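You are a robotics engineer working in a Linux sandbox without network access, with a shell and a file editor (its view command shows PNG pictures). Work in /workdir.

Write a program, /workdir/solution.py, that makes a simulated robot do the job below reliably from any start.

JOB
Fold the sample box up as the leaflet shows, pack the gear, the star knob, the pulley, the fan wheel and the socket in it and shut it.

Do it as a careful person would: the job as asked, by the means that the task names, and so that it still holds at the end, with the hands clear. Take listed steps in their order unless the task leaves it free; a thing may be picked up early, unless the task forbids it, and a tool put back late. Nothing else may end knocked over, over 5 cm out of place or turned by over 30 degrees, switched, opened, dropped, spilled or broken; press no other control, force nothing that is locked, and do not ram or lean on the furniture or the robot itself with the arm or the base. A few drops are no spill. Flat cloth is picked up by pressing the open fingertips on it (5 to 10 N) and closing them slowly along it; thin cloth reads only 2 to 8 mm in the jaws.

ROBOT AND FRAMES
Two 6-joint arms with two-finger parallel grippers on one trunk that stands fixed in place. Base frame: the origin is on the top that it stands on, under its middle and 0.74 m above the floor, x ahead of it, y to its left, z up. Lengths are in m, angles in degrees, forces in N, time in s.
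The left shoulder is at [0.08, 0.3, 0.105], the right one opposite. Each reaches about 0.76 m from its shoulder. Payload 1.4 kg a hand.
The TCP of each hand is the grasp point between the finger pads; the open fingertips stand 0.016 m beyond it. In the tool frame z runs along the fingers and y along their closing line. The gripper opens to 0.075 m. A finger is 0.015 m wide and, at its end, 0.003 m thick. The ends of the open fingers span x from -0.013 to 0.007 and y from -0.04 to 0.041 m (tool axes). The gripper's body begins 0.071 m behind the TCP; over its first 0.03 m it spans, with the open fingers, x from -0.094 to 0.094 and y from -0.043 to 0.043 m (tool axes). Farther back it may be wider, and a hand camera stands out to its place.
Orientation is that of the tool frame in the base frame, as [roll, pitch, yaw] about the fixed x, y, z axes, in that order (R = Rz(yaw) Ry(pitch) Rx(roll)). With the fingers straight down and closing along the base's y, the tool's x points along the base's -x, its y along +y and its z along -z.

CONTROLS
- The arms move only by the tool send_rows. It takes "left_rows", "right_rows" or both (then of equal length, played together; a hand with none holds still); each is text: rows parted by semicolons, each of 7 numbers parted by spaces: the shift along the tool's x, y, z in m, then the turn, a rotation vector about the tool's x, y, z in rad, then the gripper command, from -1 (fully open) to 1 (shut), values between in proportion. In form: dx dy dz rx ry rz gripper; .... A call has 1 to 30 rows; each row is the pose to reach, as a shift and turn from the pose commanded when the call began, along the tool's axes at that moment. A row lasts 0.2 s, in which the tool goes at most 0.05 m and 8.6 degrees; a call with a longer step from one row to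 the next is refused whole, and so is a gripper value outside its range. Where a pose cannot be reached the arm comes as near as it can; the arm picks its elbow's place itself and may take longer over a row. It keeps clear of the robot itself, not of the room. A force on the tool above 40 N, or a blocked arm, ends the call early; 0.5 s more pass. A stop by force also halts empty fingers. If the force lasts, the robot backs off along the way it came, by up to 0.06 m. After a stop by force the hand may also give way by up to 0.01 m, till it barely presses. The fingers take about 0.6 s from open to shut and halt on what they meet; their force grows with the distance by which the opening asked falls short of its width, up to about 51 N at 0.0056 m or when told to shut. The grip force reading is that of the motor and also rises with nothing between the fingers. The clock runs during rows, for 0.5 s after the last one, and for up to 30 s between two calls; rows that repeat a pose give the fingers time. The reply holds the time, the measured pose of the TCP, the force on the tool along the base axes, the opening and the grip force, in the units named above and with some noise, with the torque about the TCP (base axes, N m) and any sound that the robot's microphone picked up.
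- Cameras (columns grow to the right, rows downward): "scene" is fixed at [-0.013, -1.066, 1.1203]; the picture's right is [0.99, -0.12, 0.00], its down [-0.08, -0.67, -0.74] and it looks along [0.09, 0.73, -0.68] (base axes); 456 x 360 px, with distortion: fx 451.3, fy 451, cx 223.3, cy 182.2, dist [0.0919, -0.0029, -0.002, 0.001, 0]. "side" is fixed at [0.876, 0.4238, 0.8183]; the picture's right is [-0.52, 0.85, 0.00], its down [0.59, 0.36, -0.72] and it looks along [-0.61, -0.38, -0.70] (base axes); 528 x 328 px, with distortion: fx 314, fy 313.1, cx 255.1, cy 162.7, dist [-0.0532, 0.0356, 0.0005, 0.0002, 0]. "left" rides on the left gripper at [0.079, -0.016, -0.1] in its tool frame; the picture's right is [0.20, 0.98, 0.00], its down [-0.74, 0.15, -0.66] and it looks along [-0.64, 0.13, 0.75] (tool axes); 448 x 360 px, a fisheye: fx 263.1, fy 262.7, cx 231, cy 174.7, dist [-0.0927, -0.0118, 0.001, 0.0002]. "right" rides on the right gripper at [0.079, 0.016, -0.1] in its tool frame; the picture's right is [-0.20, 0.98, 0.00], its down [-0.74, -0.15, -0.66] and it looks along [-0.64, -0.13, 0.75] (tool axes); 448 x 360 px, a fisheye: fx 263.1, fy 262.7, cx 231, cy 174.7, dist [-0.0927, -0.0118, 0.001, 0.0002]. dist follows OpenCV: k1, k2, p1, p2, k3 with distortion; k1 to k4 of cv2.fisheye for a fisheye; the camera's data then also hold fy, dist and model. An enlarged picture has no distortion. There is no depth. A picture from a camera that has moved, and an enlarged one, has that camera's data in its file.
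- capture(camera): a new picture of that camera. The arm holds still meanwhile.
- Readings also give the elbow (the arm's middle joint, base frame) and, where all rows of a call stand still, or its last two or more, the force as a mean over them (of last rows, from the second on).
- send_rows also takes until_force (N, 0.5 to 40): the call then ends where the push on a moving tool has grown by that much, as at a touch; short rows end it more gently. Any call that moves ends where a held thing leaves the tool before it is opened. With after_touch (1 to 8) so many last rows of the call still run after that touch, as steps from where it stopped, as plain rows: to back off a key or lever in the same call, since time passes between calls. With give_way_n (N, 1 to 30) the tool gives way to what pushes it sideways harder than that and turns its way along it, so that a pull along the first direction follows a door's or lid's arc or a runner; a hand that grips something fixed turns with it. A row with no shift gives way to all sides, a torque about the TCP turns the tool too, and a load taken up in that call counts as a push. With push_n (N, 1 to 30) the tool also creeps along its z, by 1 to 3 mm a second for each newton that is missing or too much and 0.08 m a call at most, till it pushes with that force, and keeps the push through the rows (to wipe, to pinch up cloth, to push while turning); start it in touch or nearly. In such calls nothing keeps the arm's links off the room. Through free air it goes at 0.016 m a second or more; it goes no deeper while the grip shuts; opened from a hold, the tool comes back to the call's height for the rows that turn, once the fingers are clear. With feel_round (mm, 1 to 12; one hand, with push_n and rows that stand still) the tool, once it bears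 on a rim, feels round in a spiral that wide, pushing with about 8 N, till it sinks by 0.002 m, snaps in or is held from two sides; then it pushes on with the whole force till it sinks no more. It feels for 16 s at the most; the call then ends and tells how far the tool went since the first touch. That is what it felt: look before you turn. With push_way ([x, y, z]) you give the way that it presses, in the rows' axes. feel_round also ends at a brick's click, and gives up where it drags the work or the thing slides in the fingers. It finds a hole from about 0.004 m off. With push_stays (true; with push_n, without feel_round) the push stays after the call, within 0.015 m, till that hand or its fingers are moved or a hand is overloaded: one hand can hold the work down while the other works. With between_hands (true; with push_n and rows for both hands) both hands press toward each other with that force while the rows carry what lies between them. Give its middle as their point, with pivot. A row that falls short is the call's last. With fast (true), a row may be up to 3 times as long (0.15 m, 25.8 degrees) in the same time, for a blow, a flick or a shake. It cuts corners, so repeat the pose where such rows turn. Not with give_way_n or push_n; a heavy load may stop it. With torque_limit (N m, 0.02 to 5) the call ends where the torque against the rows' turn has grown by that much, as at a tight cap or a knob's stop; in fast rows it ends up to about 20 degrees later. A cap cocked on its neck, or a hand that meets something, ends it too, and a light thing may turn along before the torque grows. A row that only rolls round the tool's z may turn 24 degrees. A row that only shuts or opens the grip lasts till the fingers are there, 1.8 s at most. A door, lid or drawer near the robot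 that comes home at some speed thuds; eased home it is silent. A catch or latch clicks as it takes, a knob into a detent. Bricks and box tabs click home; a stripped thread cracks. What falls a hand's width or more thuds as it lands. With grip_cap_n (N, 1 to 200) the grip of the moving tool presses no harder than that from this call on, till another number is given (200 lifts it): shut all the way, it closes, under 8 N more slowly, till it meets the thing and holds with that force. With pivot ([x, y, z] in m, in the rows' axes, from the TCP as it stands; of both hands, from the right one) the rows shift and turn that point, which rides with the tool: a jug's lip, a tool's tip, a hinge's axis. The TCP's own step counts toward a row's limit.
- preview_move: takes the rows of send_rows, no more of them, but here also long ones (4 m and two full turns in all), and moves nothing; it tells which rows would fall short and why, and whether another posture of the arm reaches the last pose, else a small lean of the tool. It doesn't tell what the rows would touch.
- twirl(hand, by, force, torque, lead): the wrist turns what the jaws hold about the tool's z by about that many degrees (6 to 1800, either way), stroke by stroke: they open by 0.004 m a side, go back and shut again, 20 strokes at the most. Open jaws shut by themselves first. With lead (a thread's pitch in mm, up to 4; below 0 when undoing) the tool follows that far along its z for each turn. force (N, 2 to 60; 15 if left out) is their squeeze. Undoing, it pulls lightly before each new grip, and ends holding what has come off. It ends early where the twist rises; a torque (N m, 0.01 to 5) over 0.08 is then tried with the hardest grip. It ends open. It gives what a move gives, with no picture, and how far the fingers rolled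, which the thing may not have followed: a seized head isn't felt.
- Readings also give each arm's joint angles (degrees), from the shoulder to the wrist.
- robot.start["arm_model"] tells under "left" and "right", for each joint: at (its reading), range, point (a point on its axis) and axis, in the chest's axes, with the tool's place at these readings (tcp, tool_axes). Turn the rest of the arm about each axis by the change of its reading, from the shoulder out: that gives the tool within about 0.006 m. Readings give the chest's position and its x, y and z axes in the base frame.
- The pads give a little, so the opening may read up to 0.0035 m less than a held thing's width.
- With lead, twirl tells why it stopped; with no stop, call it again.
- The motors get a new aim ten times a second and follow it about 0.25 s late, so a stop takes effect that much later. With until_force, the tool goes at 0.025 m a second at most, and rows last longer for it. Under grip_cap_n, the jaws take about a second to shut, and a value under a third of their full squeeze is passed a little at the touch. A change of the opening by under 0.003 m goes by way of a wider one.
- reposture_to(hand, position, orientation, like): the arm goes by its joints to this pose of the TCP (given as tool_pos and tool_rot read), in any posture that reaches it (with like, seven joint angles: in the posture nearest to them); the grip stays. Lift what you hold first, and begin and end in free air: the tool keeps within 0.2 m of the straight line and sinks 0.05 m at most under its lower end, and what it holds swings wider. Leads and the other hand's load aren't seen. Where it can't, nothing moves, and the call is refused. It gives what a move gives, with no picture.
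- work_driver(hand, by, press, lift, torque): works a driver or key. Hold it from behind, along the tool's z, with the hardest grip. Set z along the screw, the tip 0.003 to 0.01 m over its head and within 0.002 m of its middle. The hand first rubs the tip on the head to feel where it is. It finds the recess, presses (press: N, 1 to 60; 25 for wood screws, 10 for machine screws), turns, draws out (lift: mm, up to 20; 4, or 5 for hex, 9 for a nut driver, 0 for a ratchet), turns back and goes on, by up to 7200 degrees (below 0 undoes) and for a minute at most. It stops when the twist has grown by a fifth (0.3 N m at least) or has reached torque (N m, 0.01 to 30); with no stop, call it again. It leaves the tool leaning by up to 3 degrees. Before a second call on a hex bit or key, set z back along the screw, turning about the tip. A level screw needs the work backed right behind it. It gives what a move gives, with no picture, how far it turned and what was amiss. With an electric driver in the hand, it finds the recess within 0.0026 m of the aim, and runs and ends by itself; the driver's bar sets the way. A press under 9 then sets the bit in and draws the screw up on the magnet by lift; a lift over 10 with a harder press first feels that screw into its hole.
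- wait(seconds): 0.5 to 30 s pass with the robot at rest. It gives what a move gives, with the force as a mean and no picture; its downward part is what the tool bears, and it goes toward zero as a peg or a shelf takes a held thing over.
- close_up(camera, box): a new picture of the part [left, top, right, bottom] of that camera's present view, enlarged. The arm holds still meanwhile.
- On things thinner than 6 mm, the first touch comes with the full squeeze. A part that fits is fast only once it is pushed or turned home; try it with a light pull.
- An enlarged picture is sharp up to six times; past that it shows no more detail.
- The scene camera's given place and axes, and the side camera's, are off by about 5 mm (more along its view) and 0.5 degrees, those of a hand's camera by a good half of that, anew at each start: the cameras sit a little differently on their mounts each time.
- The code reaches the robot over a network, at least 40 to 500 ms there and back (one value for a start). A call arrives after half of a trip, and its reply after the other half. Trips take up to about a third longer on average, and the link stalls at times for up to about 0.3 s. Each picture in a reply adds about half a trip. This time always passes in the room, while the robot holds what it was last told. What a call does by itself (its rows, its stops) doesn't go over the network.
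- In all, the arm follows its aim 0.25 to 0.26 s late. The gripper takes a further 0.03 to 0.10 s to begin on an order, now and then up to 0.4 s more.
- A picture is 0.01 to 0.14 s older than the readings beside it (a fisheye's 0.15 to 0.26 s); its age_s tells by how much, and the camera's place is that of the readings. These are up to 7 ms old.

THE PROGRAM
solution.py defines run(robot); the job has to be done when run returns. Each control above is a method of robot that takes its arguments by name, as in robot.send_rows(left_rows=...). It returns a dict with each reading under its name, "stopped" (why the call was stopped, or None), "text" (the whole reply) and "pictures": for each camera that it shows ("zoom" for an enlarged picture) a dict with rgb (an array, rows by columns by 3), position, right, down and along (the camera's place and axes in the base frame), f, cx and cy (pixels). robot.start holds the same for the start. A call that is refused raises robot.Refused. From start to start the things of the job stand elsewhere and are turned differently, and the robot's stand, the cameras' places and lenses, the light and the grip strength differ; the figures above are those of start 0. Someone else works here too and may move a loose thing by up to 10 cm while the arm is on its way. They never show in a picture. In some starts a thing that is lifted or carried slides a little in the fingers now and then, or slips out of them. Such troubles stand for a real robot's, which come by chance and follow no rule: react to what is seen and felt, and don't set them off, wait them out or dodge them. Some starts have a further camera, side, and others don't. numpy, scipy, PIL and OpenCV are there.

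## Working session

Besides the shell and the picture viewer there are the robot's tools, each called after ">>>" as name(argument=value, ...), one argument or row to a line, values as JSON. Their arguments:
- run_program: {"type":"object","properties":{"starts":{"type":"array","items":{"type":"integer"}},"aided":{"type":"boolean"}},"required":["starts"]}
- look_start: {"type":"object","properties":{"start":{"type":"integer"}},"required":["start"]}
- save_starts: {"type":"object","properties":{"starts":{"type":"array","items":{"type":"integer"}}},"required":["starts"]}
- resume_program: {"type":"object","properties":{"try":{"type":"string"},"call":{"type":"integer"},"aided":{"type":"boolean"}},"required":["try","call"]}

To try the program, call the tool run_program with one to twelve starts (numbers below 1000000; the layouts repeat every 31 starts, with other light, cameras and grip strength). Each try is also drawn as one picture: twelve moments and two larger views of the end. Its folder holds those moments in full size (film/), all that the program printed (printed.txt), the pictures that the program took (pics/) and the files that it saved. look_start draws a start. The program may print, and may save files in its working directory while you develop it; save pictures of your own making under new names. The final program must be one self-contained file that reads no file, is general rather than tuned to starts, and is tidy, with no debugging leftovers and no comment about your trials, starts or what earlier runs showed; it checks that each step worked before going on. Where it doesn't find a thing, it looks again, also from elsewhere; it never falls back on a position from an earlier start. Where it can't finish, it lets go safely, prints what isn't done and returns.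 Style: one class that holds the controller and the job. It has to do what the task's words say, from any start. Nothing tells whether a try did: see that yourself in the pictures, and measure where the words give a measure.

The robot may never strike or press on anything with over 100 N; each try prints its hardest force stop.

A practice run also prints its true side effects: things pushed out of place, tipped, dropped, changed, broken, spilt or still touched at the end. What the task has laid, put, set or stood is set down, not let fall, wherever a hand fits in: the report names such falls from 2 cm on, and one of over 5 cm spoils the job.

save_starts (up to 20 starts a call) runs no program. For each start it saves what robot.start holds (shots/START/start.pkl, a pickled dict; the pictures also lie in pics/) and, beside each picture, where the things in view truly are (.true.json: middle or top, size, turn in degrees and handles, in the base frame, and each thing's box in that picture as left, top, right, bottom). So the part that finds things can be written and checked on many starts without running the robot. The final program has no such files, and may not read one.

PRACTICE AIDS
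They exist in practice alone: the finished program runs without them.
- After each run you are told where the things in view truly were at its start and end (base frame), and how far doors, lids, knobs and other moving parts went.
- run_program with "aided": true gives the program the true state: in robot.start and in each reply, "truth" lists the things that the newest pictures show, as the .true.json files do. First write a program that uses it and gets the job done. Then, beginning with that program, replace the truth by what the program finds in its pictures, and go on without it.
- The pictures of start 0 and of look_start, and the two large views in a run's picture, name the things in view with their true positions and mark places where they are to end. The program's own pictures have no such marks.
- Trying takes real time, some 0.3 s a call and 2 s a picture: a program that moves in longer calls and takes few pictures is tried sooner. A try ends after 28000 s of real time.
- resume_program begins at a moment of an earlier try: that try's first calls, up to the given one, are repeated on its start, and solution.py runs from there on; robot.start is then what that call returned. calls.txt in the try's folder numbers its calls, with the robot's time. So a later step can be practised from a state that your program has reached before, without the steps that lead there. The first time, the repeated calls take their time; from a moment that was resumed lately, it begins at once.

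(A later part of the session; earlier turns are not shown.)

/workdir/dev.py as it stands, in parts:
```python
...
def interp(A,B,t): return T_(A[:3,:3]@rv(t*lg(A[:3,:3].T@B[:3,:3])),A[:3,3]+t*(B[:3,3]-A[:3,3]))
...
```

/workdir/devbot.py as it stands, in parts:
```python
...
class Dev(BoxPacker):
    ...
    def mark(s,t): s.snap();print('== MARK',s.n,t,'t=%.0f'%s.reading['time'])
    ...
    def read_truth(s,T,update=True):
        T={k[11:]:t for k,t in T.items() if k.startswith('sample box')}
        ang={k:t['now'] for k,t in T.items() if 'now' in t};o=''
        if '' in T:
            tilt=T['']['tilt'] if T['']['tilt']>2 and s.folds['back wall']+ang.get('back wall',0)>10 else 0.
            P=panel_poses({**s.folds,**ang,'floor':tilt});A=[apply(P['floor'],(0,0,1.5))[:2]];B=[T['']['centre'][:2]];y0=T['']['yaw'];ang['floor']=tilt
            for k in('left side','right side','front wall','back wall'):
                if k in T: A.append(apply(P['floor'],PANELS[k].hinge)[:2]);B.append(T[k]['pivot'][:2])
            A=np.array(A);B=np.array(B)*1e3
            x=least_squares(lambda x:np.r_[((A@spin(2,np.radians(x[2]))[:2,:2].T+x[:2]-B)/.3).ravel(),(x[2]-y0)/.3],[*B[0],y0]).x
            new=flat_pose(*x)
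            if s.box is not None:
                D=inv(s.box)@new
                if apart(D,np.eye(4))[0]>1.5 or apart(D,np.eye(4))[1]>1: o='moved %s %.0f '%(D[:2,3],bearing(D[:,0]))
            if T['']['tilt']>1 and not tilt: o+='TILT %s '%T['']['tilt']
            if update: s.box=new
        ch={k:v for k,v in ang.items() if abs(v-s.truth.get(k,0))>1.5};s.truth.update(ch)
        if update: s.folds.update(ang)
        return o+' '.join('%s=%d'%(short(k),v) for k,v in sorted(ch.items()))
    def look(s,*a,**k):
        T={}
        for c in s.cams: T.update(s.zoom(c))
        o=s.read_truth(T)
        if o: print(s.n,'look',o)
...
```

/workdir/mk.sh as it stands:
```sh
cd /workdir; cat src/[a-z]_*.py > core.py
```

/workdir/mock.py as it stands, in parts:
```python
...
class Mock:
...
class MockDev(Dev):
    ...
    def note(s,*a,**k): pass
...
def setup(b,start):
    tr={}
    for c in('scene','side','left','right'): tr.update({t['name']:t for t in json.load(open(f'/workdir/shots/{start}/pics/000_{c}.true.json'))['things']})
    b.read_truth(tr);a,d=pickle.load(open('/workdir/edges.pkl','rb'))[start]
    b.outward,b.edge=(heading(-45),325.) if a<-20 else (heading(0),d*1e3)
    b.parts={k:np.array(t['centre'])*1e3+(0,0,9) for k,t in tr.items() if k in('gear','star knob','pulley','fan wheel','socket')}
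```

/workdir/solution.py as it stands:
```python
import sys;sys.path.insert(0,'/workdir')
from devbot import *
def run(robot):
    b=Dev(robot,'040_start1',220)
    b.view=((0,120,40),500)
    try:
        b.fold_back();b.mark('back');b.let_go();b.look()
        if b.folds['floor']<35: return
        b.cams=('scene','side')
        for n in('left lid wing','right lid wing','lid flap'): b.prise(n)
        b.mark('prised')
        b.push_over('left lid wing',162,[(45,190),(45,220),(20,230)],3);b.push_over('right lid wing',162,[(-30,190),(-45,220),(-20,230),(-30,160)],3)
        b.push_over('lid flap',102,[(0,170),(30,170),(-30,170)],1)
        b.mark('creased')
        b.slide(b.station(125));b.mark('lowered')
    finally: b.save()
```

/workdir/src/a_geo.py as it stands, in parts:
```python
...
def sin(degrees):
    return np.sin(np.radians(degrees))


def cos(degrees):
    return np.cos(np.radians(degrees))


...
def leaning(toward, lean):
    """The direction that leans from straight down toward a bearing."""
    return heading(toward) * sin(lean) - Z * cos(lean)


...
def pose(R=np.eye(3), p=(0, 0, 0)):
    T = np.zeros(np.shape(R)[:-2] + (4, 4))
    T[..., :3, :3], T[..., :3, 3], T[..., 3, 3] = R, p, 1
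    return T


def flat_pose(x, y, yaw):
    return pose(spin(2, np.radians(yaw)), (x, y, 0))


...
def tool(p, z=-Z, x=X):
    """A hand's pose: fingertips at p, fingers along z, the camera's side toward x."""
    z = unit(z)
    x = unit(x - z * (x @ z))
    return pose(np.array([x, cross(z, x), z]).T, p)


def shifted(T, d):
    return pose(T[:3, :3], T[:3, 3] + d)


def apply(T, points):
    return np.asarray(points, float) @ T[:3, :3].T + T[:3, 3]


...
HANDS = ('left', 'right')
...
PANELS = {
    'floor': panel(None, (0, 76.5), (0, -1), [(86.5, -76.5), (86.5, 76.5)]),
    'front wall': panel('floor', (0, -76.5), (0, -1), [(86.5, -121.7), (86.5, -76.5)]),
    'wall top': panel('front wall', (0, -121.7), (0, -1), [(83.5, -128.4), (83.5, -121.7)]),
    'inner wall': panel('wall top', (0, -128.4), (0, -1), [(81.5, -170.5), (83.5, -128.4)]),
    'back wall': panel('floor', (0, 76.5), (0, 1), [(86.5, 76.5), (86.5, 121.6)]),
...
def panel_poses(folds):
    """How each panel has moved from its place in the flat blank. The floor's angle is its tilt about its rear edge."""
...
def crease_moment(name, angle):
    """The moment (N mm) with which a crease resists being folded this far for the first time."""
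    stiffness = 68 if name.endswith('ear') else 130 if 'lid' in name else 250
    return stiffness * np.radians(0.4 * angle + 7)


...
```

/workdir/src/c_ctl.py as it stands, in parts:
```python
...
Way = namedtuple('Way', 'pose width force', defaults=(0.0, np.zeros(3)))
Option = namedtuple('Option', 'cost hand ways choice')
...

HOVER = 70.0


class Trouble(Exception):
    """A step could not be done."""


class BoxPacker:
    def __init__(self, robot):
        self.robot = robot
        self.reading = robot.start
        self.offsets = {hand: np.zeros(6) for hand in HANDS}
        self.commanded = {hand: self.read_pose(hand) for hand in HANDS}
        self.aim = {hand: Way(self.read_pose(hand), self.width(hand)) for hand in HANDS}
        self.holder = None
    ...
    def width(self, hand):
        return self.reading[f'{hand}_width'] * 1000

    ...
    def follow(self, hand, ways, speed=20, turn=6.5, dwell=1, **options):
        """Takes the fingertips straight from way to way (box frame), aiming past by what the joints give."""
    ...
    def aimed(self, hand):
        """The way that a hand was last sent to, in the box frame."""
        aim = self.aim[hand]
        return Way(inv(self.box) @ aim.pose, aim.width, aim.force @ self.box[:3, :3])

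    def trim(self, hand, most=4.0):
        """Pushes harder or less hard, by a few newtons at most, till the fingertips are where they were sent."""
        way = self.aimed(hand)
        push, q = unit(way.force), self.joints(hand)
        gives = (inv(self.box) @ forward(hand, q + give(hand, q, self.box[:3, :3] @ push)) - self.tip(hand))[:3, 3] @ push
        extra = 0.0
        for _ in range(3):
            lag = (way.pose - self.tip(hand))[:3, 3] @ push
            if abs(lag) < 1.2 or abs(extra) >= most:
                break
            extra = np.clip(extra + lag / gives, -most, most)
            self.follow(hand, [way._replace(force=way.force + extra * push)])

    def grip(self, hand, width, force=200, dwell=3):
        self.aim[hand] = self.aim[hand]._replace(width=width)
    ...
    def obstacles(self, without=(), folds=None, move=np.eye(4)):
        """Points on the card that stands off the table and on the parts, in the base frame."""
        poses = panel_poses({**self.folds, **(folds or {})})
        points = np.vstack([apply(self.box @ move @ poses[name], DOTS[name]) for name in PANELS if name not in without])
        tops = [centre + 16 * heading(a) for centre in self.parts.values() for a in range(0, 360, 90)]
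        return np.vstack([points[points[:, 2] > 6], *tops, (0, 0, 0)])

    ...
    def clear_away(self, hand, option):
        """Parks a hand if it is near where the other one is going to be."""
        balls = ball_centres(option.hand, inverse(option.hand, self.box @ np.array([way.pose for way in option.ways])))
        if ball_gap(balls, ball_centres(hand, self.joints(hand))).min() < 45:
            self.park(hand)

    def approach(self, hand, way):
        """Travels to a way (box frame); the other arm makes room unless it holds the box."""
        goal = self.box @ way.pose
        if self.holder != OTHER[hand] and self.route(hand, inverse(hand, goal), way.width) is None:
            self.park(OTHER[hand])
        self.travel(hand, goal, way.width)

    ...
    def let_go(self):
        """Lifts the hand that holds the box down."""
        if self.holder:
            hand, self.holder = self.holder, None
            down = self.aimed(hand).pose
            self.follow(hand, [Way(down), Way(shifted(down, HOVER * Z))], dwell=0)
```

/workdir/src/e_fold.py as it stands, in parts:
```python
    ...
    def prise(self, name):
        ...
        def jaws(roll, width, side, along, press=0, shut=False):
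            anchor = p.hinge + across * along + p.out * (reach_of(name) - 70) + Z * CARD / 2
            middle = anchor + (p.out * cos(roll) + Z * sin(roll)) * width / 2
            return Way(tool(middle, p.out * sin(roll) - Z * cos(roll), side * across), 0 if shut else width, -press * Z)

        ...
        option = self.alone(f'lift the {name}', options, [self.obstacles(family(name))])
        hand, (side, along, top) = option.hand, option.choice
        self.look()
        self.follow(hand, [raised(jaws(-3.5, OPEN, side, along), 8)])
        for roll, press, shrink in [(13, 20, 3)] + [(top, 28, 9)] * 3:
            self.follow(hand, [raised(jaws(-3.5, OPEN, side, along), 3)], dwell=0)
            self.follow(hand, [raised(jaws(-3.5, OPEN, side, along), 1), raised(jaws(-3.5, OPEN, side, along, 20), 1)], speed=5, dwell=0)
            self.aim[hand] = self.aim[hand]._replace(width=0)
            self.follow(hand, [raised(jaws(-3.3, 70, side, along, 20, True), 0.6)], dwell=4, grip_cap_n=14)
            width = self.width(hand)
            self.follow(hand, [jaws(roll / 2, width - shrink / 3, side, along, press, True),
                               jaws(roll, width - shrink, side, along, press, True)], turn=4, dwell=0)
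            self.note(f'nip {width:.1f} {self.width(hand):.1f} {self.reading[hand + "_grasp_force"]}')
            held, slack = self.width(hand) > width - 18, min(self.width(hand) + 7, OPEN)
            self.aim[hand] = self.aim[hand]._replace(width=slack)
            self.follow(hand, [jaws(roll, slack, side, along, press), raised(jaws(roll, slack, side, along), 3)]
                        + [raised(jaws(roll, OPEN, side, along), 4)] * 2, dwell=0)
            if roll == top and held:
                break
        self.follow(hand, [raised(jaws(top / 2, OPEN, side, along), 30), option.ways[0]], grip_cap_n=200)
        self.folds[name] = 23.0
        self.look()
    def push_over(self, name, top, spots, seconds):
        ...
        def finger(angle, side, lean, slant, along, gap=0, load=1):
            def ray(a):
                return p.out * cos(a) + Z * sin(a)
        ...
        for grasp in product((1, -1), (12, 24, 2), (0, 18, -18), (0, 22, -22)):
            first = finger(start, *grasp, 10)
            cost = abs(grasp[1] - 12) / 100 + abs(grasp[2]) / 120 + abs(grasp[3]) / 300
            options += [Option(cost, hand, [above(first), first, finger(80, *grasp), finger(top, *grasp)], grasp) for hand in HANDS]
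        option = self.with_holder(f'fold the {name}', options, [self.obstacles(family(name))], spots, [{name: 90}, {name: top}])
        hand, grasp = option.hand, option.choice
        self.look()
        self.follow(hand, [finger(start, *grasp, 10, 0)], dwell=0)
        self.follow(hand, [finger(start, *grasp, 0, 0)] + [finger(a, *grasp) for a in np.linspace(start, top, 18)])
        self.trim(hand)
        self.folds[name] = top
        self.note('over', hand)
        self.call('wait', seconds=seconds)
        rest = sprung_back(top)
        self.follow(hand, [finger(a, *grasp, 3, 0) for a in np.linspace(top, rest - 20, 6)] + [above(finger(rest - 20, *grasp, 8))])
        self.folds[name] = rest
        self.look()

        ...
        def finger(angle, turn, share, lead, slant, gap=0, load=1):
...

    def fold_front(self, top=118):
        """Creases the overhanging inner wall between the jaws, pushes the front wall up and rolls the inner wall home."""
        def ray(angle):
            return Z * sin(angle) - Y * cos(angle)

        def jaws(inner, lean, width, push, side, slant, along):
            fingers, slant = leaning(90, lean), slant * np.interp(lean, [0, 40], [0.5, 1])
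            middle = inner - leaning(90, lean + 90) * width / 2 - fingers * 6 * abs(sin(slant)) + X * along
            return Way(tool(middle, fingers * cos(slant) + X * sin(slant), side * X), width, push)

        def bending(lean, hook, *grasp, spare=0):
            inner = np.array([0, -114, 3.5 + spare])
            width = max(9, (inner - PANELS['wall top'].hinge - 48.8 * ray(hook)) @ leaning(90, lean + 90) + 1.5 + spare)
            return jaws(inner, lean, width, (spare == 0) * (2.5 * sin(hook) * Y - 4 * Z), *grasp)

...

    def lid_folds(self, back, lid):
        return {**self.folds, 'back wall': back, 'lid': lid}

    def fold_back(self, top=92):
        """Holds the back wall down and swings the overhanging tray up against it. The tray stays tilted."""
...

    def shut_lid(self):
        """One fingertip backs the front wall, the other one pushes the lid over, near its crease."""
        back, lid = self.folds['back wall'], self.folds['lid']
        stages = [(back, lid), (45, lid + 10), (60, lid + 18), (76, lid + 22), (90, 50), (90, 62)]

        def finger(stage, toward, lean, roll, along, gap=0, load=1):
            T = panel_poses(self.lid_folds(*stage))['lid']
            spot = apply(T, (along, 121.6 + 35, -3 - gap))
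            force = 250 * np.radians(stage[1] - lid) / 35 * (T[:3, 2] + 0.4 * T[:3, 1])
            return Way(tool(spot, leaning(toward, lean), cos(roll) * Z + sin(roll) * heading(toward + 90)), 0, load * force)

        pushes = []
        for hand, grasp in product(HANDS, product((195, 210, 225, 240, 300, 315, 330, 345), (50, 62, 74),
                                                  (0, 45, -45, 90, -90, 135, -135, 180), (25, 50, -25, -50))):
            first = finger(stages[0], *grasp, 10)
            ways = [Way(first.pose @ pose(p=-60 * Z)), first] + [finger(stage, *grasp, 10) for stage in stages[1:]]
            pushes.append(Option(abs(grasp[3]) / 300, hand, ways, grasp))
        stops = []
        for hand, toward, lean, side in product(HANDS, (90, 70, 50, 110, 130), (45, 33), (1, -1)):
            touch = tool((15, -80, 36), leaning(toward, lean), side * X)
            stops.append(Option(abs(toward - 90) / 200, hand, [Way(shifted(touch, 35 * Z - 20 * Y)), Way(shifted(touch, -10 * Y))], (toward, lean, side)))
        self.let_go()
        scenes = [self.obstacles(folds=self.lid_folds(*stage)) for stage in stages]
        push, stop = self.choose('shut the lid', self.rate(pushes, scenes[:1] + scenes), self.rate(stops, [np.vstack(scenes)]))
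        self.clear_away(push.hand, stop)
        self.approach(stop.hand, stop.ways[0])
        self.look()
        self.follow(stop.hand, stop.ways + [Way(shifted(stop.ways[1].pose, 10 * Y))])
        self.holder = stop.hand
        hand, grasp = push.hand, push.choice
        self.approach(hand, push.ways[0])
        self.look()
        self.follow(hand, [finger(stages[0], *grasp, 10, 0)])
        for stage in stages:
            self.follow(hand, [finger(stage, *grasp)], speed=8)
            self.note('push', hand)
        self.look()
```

```bash
cd /workdir
python3 - <<'E'
s=open('devbot.py').read()
s=s.replace("ang['floor']=tilt\n","ang['floor']=tilt\n            if tilt>20 and ang.get('lid',0)<5: ang['back wall']=tilt;ang['lid']=0.\n")
open('devbot.py','w').write(s)
s=open('solution.py').read()
s=s.replace("b=Dev(robot,'040_start1',220)","b=Dev(robot,'042_start1',236)").replace("b.fold_back();b.mark('back');b.let_go();b.look()","b.let_go();b.look()")
open('solution.py','w').write(s)
E
```

```text
(no output)
```

>>> resume_program(
  try="042_start1",
  call=236,
  aided=true,
)

```text
start 1: the program ran to its end; ended at 721 s after 136 calls; force stops 0; side effects: none; picture: runs/043_start1/film.png
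truly, at the start (base frame, m): sample box middle [0.224, 0.011, 0.002], turned 70.0 degrees; gear middle [0.411, 0.369, 0.017], turned -142.0 degrees; sample box inside top [0.223, 0.011, 0.003], turned 70.0 degrees; star knob middle [0.348, 0.32, 0.017], turned -142.0 degrees; pulley middle [0.459, 0.308, 0.017], turned -142.0 degrees; fan wheel middle [0.396, 0.258, 0.017], turned -142.0 degrees; socket middle [0.507, 0.246, 0.017], turned -142.0 degrees; sample board middle [0.424, 0.288, 0.004], turned -142.0 degrees; sample box left front ear middle [0.283, -0.126, 0.002], turned to -0.0 degrees (shut 90.0, open 0.0); sample box right front ear middle [0.357, 0.079, 0.002], turned to -0.0 degrees (shut 90.0, open 0.0); sample box right side middle [0.261, 0.114, 0.002], turned to 0.0 degrees (shut 90.0, open 0.0); sample box inner wall middle [0.366, -0.04, 0.002], turned to 0.0 degrees (shut 90.0, open 0.0); sample box wall top middle [0.342, -0.032, 0.002], turned to -0.0 degrees (shut 90.0, open 0.0); sample box right back ear middle [0.169, 0.147, 0.002], turned to 0.0 degrees (shut 90.0, open 0.0); sample box front wall middle [0.318, -0.023, 0.002], turned to -0.0 degrees (shut 90.0, open 0.0); sample box left side middle [0.187, -0.092, 0.002], turned to 0.0 degrees (shut 90.0, open 0.0)
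truly, at the end (base frame, m): sample box middle [0.286, 0.001, 0.002], turned 45.0 degrees; gear middle [0.411, 0.369, 0.017], turned -142.0 degrees; sample box inside top [0.285, 0.002, 0.003], turned 45.0 degrees; star knob middle [0.348, 0.32, 0.017], turned -142.0 degrees; pulley middle [0.459, 0.308, 0.017], turned -142.0 degrees; fan wheel middle [0.396, 0.258, 0.017], turned -142.0 degrees; socket middle [0.507, 0.246, 0.017], turned -142.0 degrees; sample box left side middle [0.225, -0.061, 0.024], turned to 89.3 degrees (shut 90.0, open 0.0); sample box left back ear middle [0.19, 0.01, 0.024], turned to 86.9 degrees (shut 90.0, open 0.0); sample box left front ear middle [0.297, -0.092, 0.024], turned to 89.6 degrees (shut 90.0, open 0.0); sample box wall top middle [0.338, -0.051, 0.047], turned to 91.0 degrees (shut 90.0, open 0.0); sample box back wall middle [0.219, 0.068, 0.015], turned to 36.2 degrees (shut 90.0, open 0.0); sample box inner wall middle [0.336, -0.049, 0.024], turned to 88.1 degrees (shut 90.0, open 0.0); sample box left lid wing middle [0.106, 0.054, 0.084], turned to 62.3 degrees (shut 90.0, open 0.0); sample box front wall middle [0.341, -0.054, 0.024], turned to 89.4 degrees (shut 90.0, open 0.0); sample box right back ear middle [0.276, 0.097, 0.024], turned to 85.7 degrees (shut 90.0, open 0.0)
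truly, parts that move: sample box left front ear turns from 90 (shut) to 0 (open) degrees: -0 at the start, -0 to 89.6 on the way, 89.6 at the end; sample box right front ear turns from 90 (shut) to 0 (open) degrees: -0 at the start, -0 to -0 on the way, -0 at the end; sample box right side turns from 90 (shut) to 0 (open) degrees: 0 at the start, 0 to 91.1 on the way, 90.2 at the end; sample box inner wall turns from 90 (shut) to 0 (open) degrees: 0 at the start, 0 to 88.1 on the way, 88.1 at the end; sample box wall top turns from 90 (shut) to 0 (open) degrees: -0 at the start, -0 to 91.2 on the way, 91 at the end; sample box right back ear turns from 90 (shut) to 0 (open) degrees: 0 at the start, 0 to 90.1 on the way, 85.7 at the end; sample box front wall turns from 90 (shut) to 0 (open) degrees: -0 at the start, -0 to 89.4 on the way, 89.4 at the end; sample box left side turns from 90 (shut) to 0 (open) degrees: 0 at the start, 0 to 89.5 on the way, 89.3 at the end
238 look l=0
  lift the left lid wing: l (1, 0, 28) [-86 204 1.0]
246 nip 60.1 58.2 8.7 
251 nip 60.2 33.3 10.3 
256 nip 59.5 34.5 9.5 
261 nip 55.3 33.8 12.8 
265 look moved [18.7 -2.9] -4 bw=35 f=35 llw=29
  lift the right lid wing: l (-1, 0, 28) [86 204 1.0]
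273 nip 67.7 64.3 10.6 
278 nip 69.8 50.1 5.5 
283 nip 60.0 22.0 0.0 
288 nip 59.7 28.4 12.5 
292 look moved [-15.5 -7.6] 5 rlw=55
  lift the lid flap: l (1, 0, 22) [0.0 268 1.0]
300 nip 64.9 61.3 9.0 
305 nip 64.6 52.9 4.4 
309 look moved [0.2 -5.3] 0 lf=25
== MARK 309 prised t=600
  fold the left lid wing: r (1, 12, 18, 22) m0.72 (16) | (135, 15, 50) [45 220] m0.84
321 over r at [-82 225 5.9] lag [24 0.6 7.1] F [-4.3 2.1 6.1] w 0.1 llw=107
325 look llw=62
  fold the right lid wing: l (-1, 12, 0, 0) m1.00 (18) | (180, 15, 50) [-45 220] m0.84
337 over l at [59 204 12.4] lag [-0.9 -0.3 0.6] F [1.3 0.1 4.5] w 0.0 rlw=154
341 look rlw=89
  fold the lid flap: l (1, 12, 0, 0) m1.00 (46) | (225, 15, 0) [30 170] m0.87
355 over l at [0.3 264 28] lag [-0.3 -1.0 -0.2] F [1.2 5.3 -2.6] w 0.0 lf=95
359 look lf=53
== MARK 359 creased t=695
  slide the box: l ('left side', 0, 1, -15) [-87 28 64]
367 pinch l at [-87 28 64] lag [0.4 -0.1 0.2] F [-0.8 -0.8 -0.2] w 2.4 moved [-5.2 0.3] -1 
372 look moved [-2.2 -2.0] 0 f=0
== MARK 372 lowered t=721
real 412 cpu 3
```

```bash
cd /workdir
python3 - <<'E'
s=open('src/a_geo.py').read()
s=s.replace("130 if 'lid' in name else 250","210 if name.endswith('wing') else 130 if name.endswith('flap') else 250")
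s=s.replace('''def shifted(T, d):''','''def ray(angle):
    """A direction in the box's long section: 0 is toward its front, 90 is up."""
    return Z * sin(angle) - Y * cos(angle)


def shifted(T, d):''')
open('src/a_geo.py','w').write(s)

s=open('src/c_ctl.py').read()
s=s.replace('''HOVER = 70.0

''','''HOVER = 70.0


def moved(way, d):
    return way._replace(pose=shifted(way.pose, d))


def astride(rear_tip, lean, width, force, side, slant, along):
    """A way with the jaws closing in the box's long section, given by the fingertip nearer to the lid."""
    fingers, slant = leaning(90, lean), slant * np.interp(abs(lean), [0, 40], [0.5, 1])
    middle = rear_tip - leaning(90, lean + 90) * width / 2 - fingers * 6 * abs(sin(slant)) + X * along
    return Way(tool(middle, fingers * cos(slant) + X * sin(slant), side * X), width, force)

''')
s=s.replace('''            self.follow(hand, [way._replace(force=way.force + extra * push)])
''','''            self.follow(hand, [way._replace(force=way.force + extra * push)])
        return 1 + extra / np.linalg.norm(way.force)
''')
open('src/c_ctl.py','w').write(s)

s=open('src/e_fold.py').read()
s=s.replace("dwell=4, grip_cap_n=14)","dwell=4, grip_cap_n=11 if roll == top else 13)")
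s=s.replace("held, slack = self.width(hand) > width - 18, min(","held, slack = self.reading[f'{hand}_grasp_force'] > 3, min(")
s=s.replace('''        self.follow(hand, [finger(start, *grasp, 0, 0)] + [finger(a, *grasp) for a in np.linspace(start, top, 18)])
        self.trim(hand)
''','''        self.follow(hand, [finger(start, *grasp, 0, 0)] + [finger(a, *grasp) for a in np.linspace(start, 95, 9)])
        load = self.trim(hand)
        if top > 95:
            self.follow(hand, [finger(a, *grasp, 0, load) for a in np.linspace(95, top, 9)[1:]])
            self.trim(hand)
''')
s=s.replace('''        def ray(angle):
            return Z * sin(angle) - Y * cos(angle)

''','')
a=s.index("        def jaws(inner, lean, width, push");b=s.index("        def bending(")
s=s[:a]+s[b:]
a=s.index("    def fold_front(");b=s.index("    def lid_folds(")
s=s[:a]+s[a:b].replace("jaws(","astride(")+s[b:]
a=s.index("    def shut_lid(")
s=s[:a]+'''    def shut_lid(self):
        """One hand holds the front wall down while the other one pushes the lid over; then the first one tucks the flap in."""
        back, lid, flap = (self.folds[name] for name in ('back wall', 'lid', 'lid flap'))

        def folds(back, lid, flap=flap):
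            return {'back wall': back, 'lid': lid, 'lid flap': flap}

        def on(name, y, gap, *angles):
            T = panel_poses({**self.folds, **folds(*angles)})[name]
            return apply(T, (0, y, -gap)), T[:3, 2]

        def pushing(back, lid, y, width, load, *grasp, gap=0):
            spot, inward = on('lid', y, 2.5 + gap, back, lid)
            return astride(spot + leaning(90, 30) * width, -60, width, load * inward, *grasp)

        def clasping(lid, push, *grasp):
            wall = np.array([0, 78.3, 33])
            span = wall - on('lid', 158, 0.5, 90, lid)[0]
            return astride(wall, np.degrees(np.arctan2(span[2], span[1])), np.linalg.norm(span), -push * Y - 2.5 * sin(lid) * Z, *grasp)

        def tucking(lid, flap, load, *grasp, gap=0):
            spot, inward = on('lid flap', 283, 1.5 + gap, 90, lid, flap)
            return astride(spot, 45, 0, load * inward, *grasp)

        rising = [(a, lid + 6 * (a - back) / (80 - back)) for a in np.linspace(back, 80, 5)]
        stages = [(back, lid)] * 2 + [rising[2], rising[-1], (88, lid + 6), (90, 40), (90, 68)]

        def rear_route(*grasp):
            first = pushing(back, lid, 240, 0, 0, *grasp, gap=15)
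            rise = [pushing(*stage, 240, 0, k / 4, *grasp) for k, stage in enumerate(rising)]
            over = [pushing(84, lid + 6, 200, 0, 1.5, *grasp), pushing(88, lid + 8, 162, 45, 2.4, *grasp), clasping(40, 5, *grasp)]
            return [Way(first.pose @ pose(p=-40 * Z)), first], rise, over, [clasping(a, 5, *grasp) for a in (54, 68)]

        def front_route(*grasp):
            hold = astride(np.array([0, -72.5, 49.5]), 45, 0, -16 * Z, *grasp)
            first = tucking(68, flap, 0, *grasp, gap=12)
            around = [Way(shifted(hold.pose, d)) for d in (4 * Z, 6 * Z - 45 * Y, 55 * Z - 45 * Y)] + [first]
            tuck = [tucking(*stage, *grasp) for stage in ((68, flap, 0), (69, 80, 3), (70, 98, 5), (72, 108, 5.5), (77, 106, 5), (80, 100, 4))]
            return [Way(shifted(hold.pose, 30 * Z)), hold], around, tuck, astride(np.array([0, -52, 47]), 25, 0, -4 * Z, *grasp)

        rears, fronts = [], []
        for hand, grasp in product(HANDS, product((1, -1), (0, 15, 30, 42, -15, -30, -42), (0, 25, -25))):
            cost = abs(grasp[1]) / 150 + abs(grasp[2]) / 200
            start, rise, over, clasp = rear_route(*grasp)
            rears.append(Option(cost, hand, start + rise[2::2] + over[1:] + clasp[1:], grasp))
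            start, around, tuck, press = front_route(*grasp)
            fronts.append(Option(cost, hand, start + around[2:] + [tuck[-1], press], grasp))
        self.let_go()
        touched = ['lid', 'back wall', 'lid flap', 'front wall', 'wall top', 'inner wall', 'left front ear', 'right front ear']
        rear, front = self.choose('shut the lid', self.rate(rears, [self.obstacles(touched, folds(*stage)) for stage in stages]),
                                  self.rate(fronts, [self.obstacles(touched)]))
        self.clear_away(rear.hand, front)
        self.approach(front.hand, front.ways[0])
        self.look()
        (_, hold), around, tuck, press = front_route(*front.choice)
        self.follow(front.hand, [Way(shifted(hold.pose, 5 * Z)), Way(hold.pose), hold], speed=8)
        self.holder = front.hand
        start, rise, over, clasp = rear_route(*rear.choice)
        self.approach(rear.hand, start[0])
        self.look()
        self.follow(rear.hand, start[1:] + rise, speed=14)
        self.note('rise', rear.hand)
        for way in over + clasp:
            self.follow(rear.hand, [way], speed=10)
            self.note('over', rear.hand)
        self.follow(rear.hand, [clasping(68, 0, *rear.choice)])
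        self.note('relax', rear.hand)
        self.holder = None
        self.folds.update(folds(90, 68))
        self.follow(front.hand, [Way(hold.pose)] + around, speed=14)
        self.look()
        self.mark('clasped')
        for way in tuck:
            self.follow(front.hand, [way], speed=8)
            self.note('tuck', front.hand)
        self.follow(rear.hand, [clasping(81, 0, *rear.choice)])
        self.follow(front.hand, [Way(shifted(tuck[-1].pose, -15 * Y)), Way(shifted(press.pose, 45 * Z - 30 * Y)), Way(shifted(press.pose, 35 * Z))])
        self.note('free', front.hand)
        self.follow(front.hand, [press], speed=5, dwell=3)
        self.note('press', front.hand)
        self.follow(rear.hand, [Way(self.aimed(rear.hand).pose @ pose(p=-60 * Z), 42)])
        self.follow(front.hand, [Way(shifted(press.pose, 50 * Z))], speed=8)
        self.folds.update(folds(90, 90, 90))
        self.look()
'''
open('src/e_fold.py','w').write(s)
E
sh mk.sh; cat > m2.py <<'E'
from mock import *
import io,contextlib
class Done(Exception): pass
class R(MockDev):
    def choose(s,what,work,partners):
        w,p=BoxPacker.choose(s,what,work,partners);m=lambda o,L:[r.merit for r in L if r.option is o][0]
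        raise Done('%s%.2f/%s%.2f'%(w.hand[0],m(w,work),p.hand[0],m(p,partners)))
    def rate(s,o,sc): return BoxPacker.rate(s,o,sc)
m=Mock(1);b=R(m);setup(b,1);b.parts={}
b.folds.update({k:90. for k in b.folds});b.folds.update({'floor':0.,'back wall':36.,'lid':0.,'lid flap':53.})
for yaw in(45,30,15,0,-15):
    for x,y in((286,0),(330,-40),(300,-40),(330,0),(360,0),(300,40),(340,40),(380,40),(260,-60)):
        b.box=flat_pose(x,y,yaw)
        try: b.shut_lid()
        except Done as e: r=str(e)
        except Trouble: r='-'
        over=max(apply(b.box,PANELS['floor'].outline)@b.outward)-b.edge
        print('(%d,%d) %s o%d'%(x,y,r,over),end=' | ')
    print('yaw',yaw)
E
python3 m2.py
```

```text
(286,0) l0.16/r0.80 o-46 | (330,-40) l1.00/r0.80 o13 | (300,-40) l1.00/r0.80 o-8 | (330,0) l0.86/r0.80 o-15 | (360,0) l0.90/r0.80 o6 | (300,40) - o-64 | (340,40) l0.00/r0.80 o-36 | (380,40) l1.00/r0.80 o-8 | (260,-60) l0.55/r0.80 o-22 | yaw 45
(286,0) l0.13/r0.90 o-26 | (330,-40) l1.00/r0.90 o32 | (300,-40) l1.00/r0.90 o11 | (330,0) l1.00/r0.90 o4 | (360,0) l1.00/r0.90 o25 | (300,40) l-0.04/r0.90 o-44 | (340,40) l0.91/r0.90 o-16 | (380,40) l1.00/r0.90 o11 | (260,-60) l0.90/r0.90 o-2 | yaw 30
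(286,0) l0.77/r1.00 o-13 | (330,-40) l1.00/r0.93 o46 | (300,-40) l1.00/r1.00 o24 | (330,0) l1.00/r1.00 o17 | (360,0) l1.00/r1.00 o39 | (300,40) l0.63/r1.00 o-31 | (340,40) l0.90/r1.00 o-3 | (380,40) l0.95/r1.00 o24 | (260,-60) l1.00/r1.00 o10 | yaw 15
(286,0) l0.90/r1.00 o-7 | (330,-40) l1.00/r1.00 o51 | (300,-40) l1.00/r1.00 o30 | (330,0) l0.90/r1.00 o23 | (360,0) l0.90/r1.00 o44 | (300,40) l0.80/r1.00 o-25 | (340,40) l0.89/r1.00 o2 | (380,40) l0.90/r1.00 o30 | (260,-60) l1.00/r1.00 o16 | yaw 0
(286,0) l0.80/r1.00 o-9 | (330,-40) l0.90/r1.00 o49 | (300,-40) l0.90/r1.00 o28 | (330,0) l0.80/r1.00 o21 | (360,0) l0.80/r1.00 o42 | (300,40) l0.80/r1.00 o-27 | (340,40) l0.80/r1.00 o0 | (380,40) l0.80/r1.00 o28 | (260,-60) l0.90/r1.00 o14 | yaw -15
```

```bash
cd /workdir && ls && wc -l src/*.py
```

```text
__pycache__
bot.py
cal1.pkl
core.py
dev.py
devbot.py
edges.pkl
job.py
kin.py
m1.py
m2.py
mk.sh
mock.py
model.py
mont.py
pics
runs
shape.py
shots
solution.py
src
start0
t1.py
t2.py
t3.py
t4.py
t5.py
t6.py
t7.py
truthgeo.py
v
vis.py
  298 src/a_geo.py
  275 src/c_ctl.py
  348 src/e_fold.py
  921 total
```

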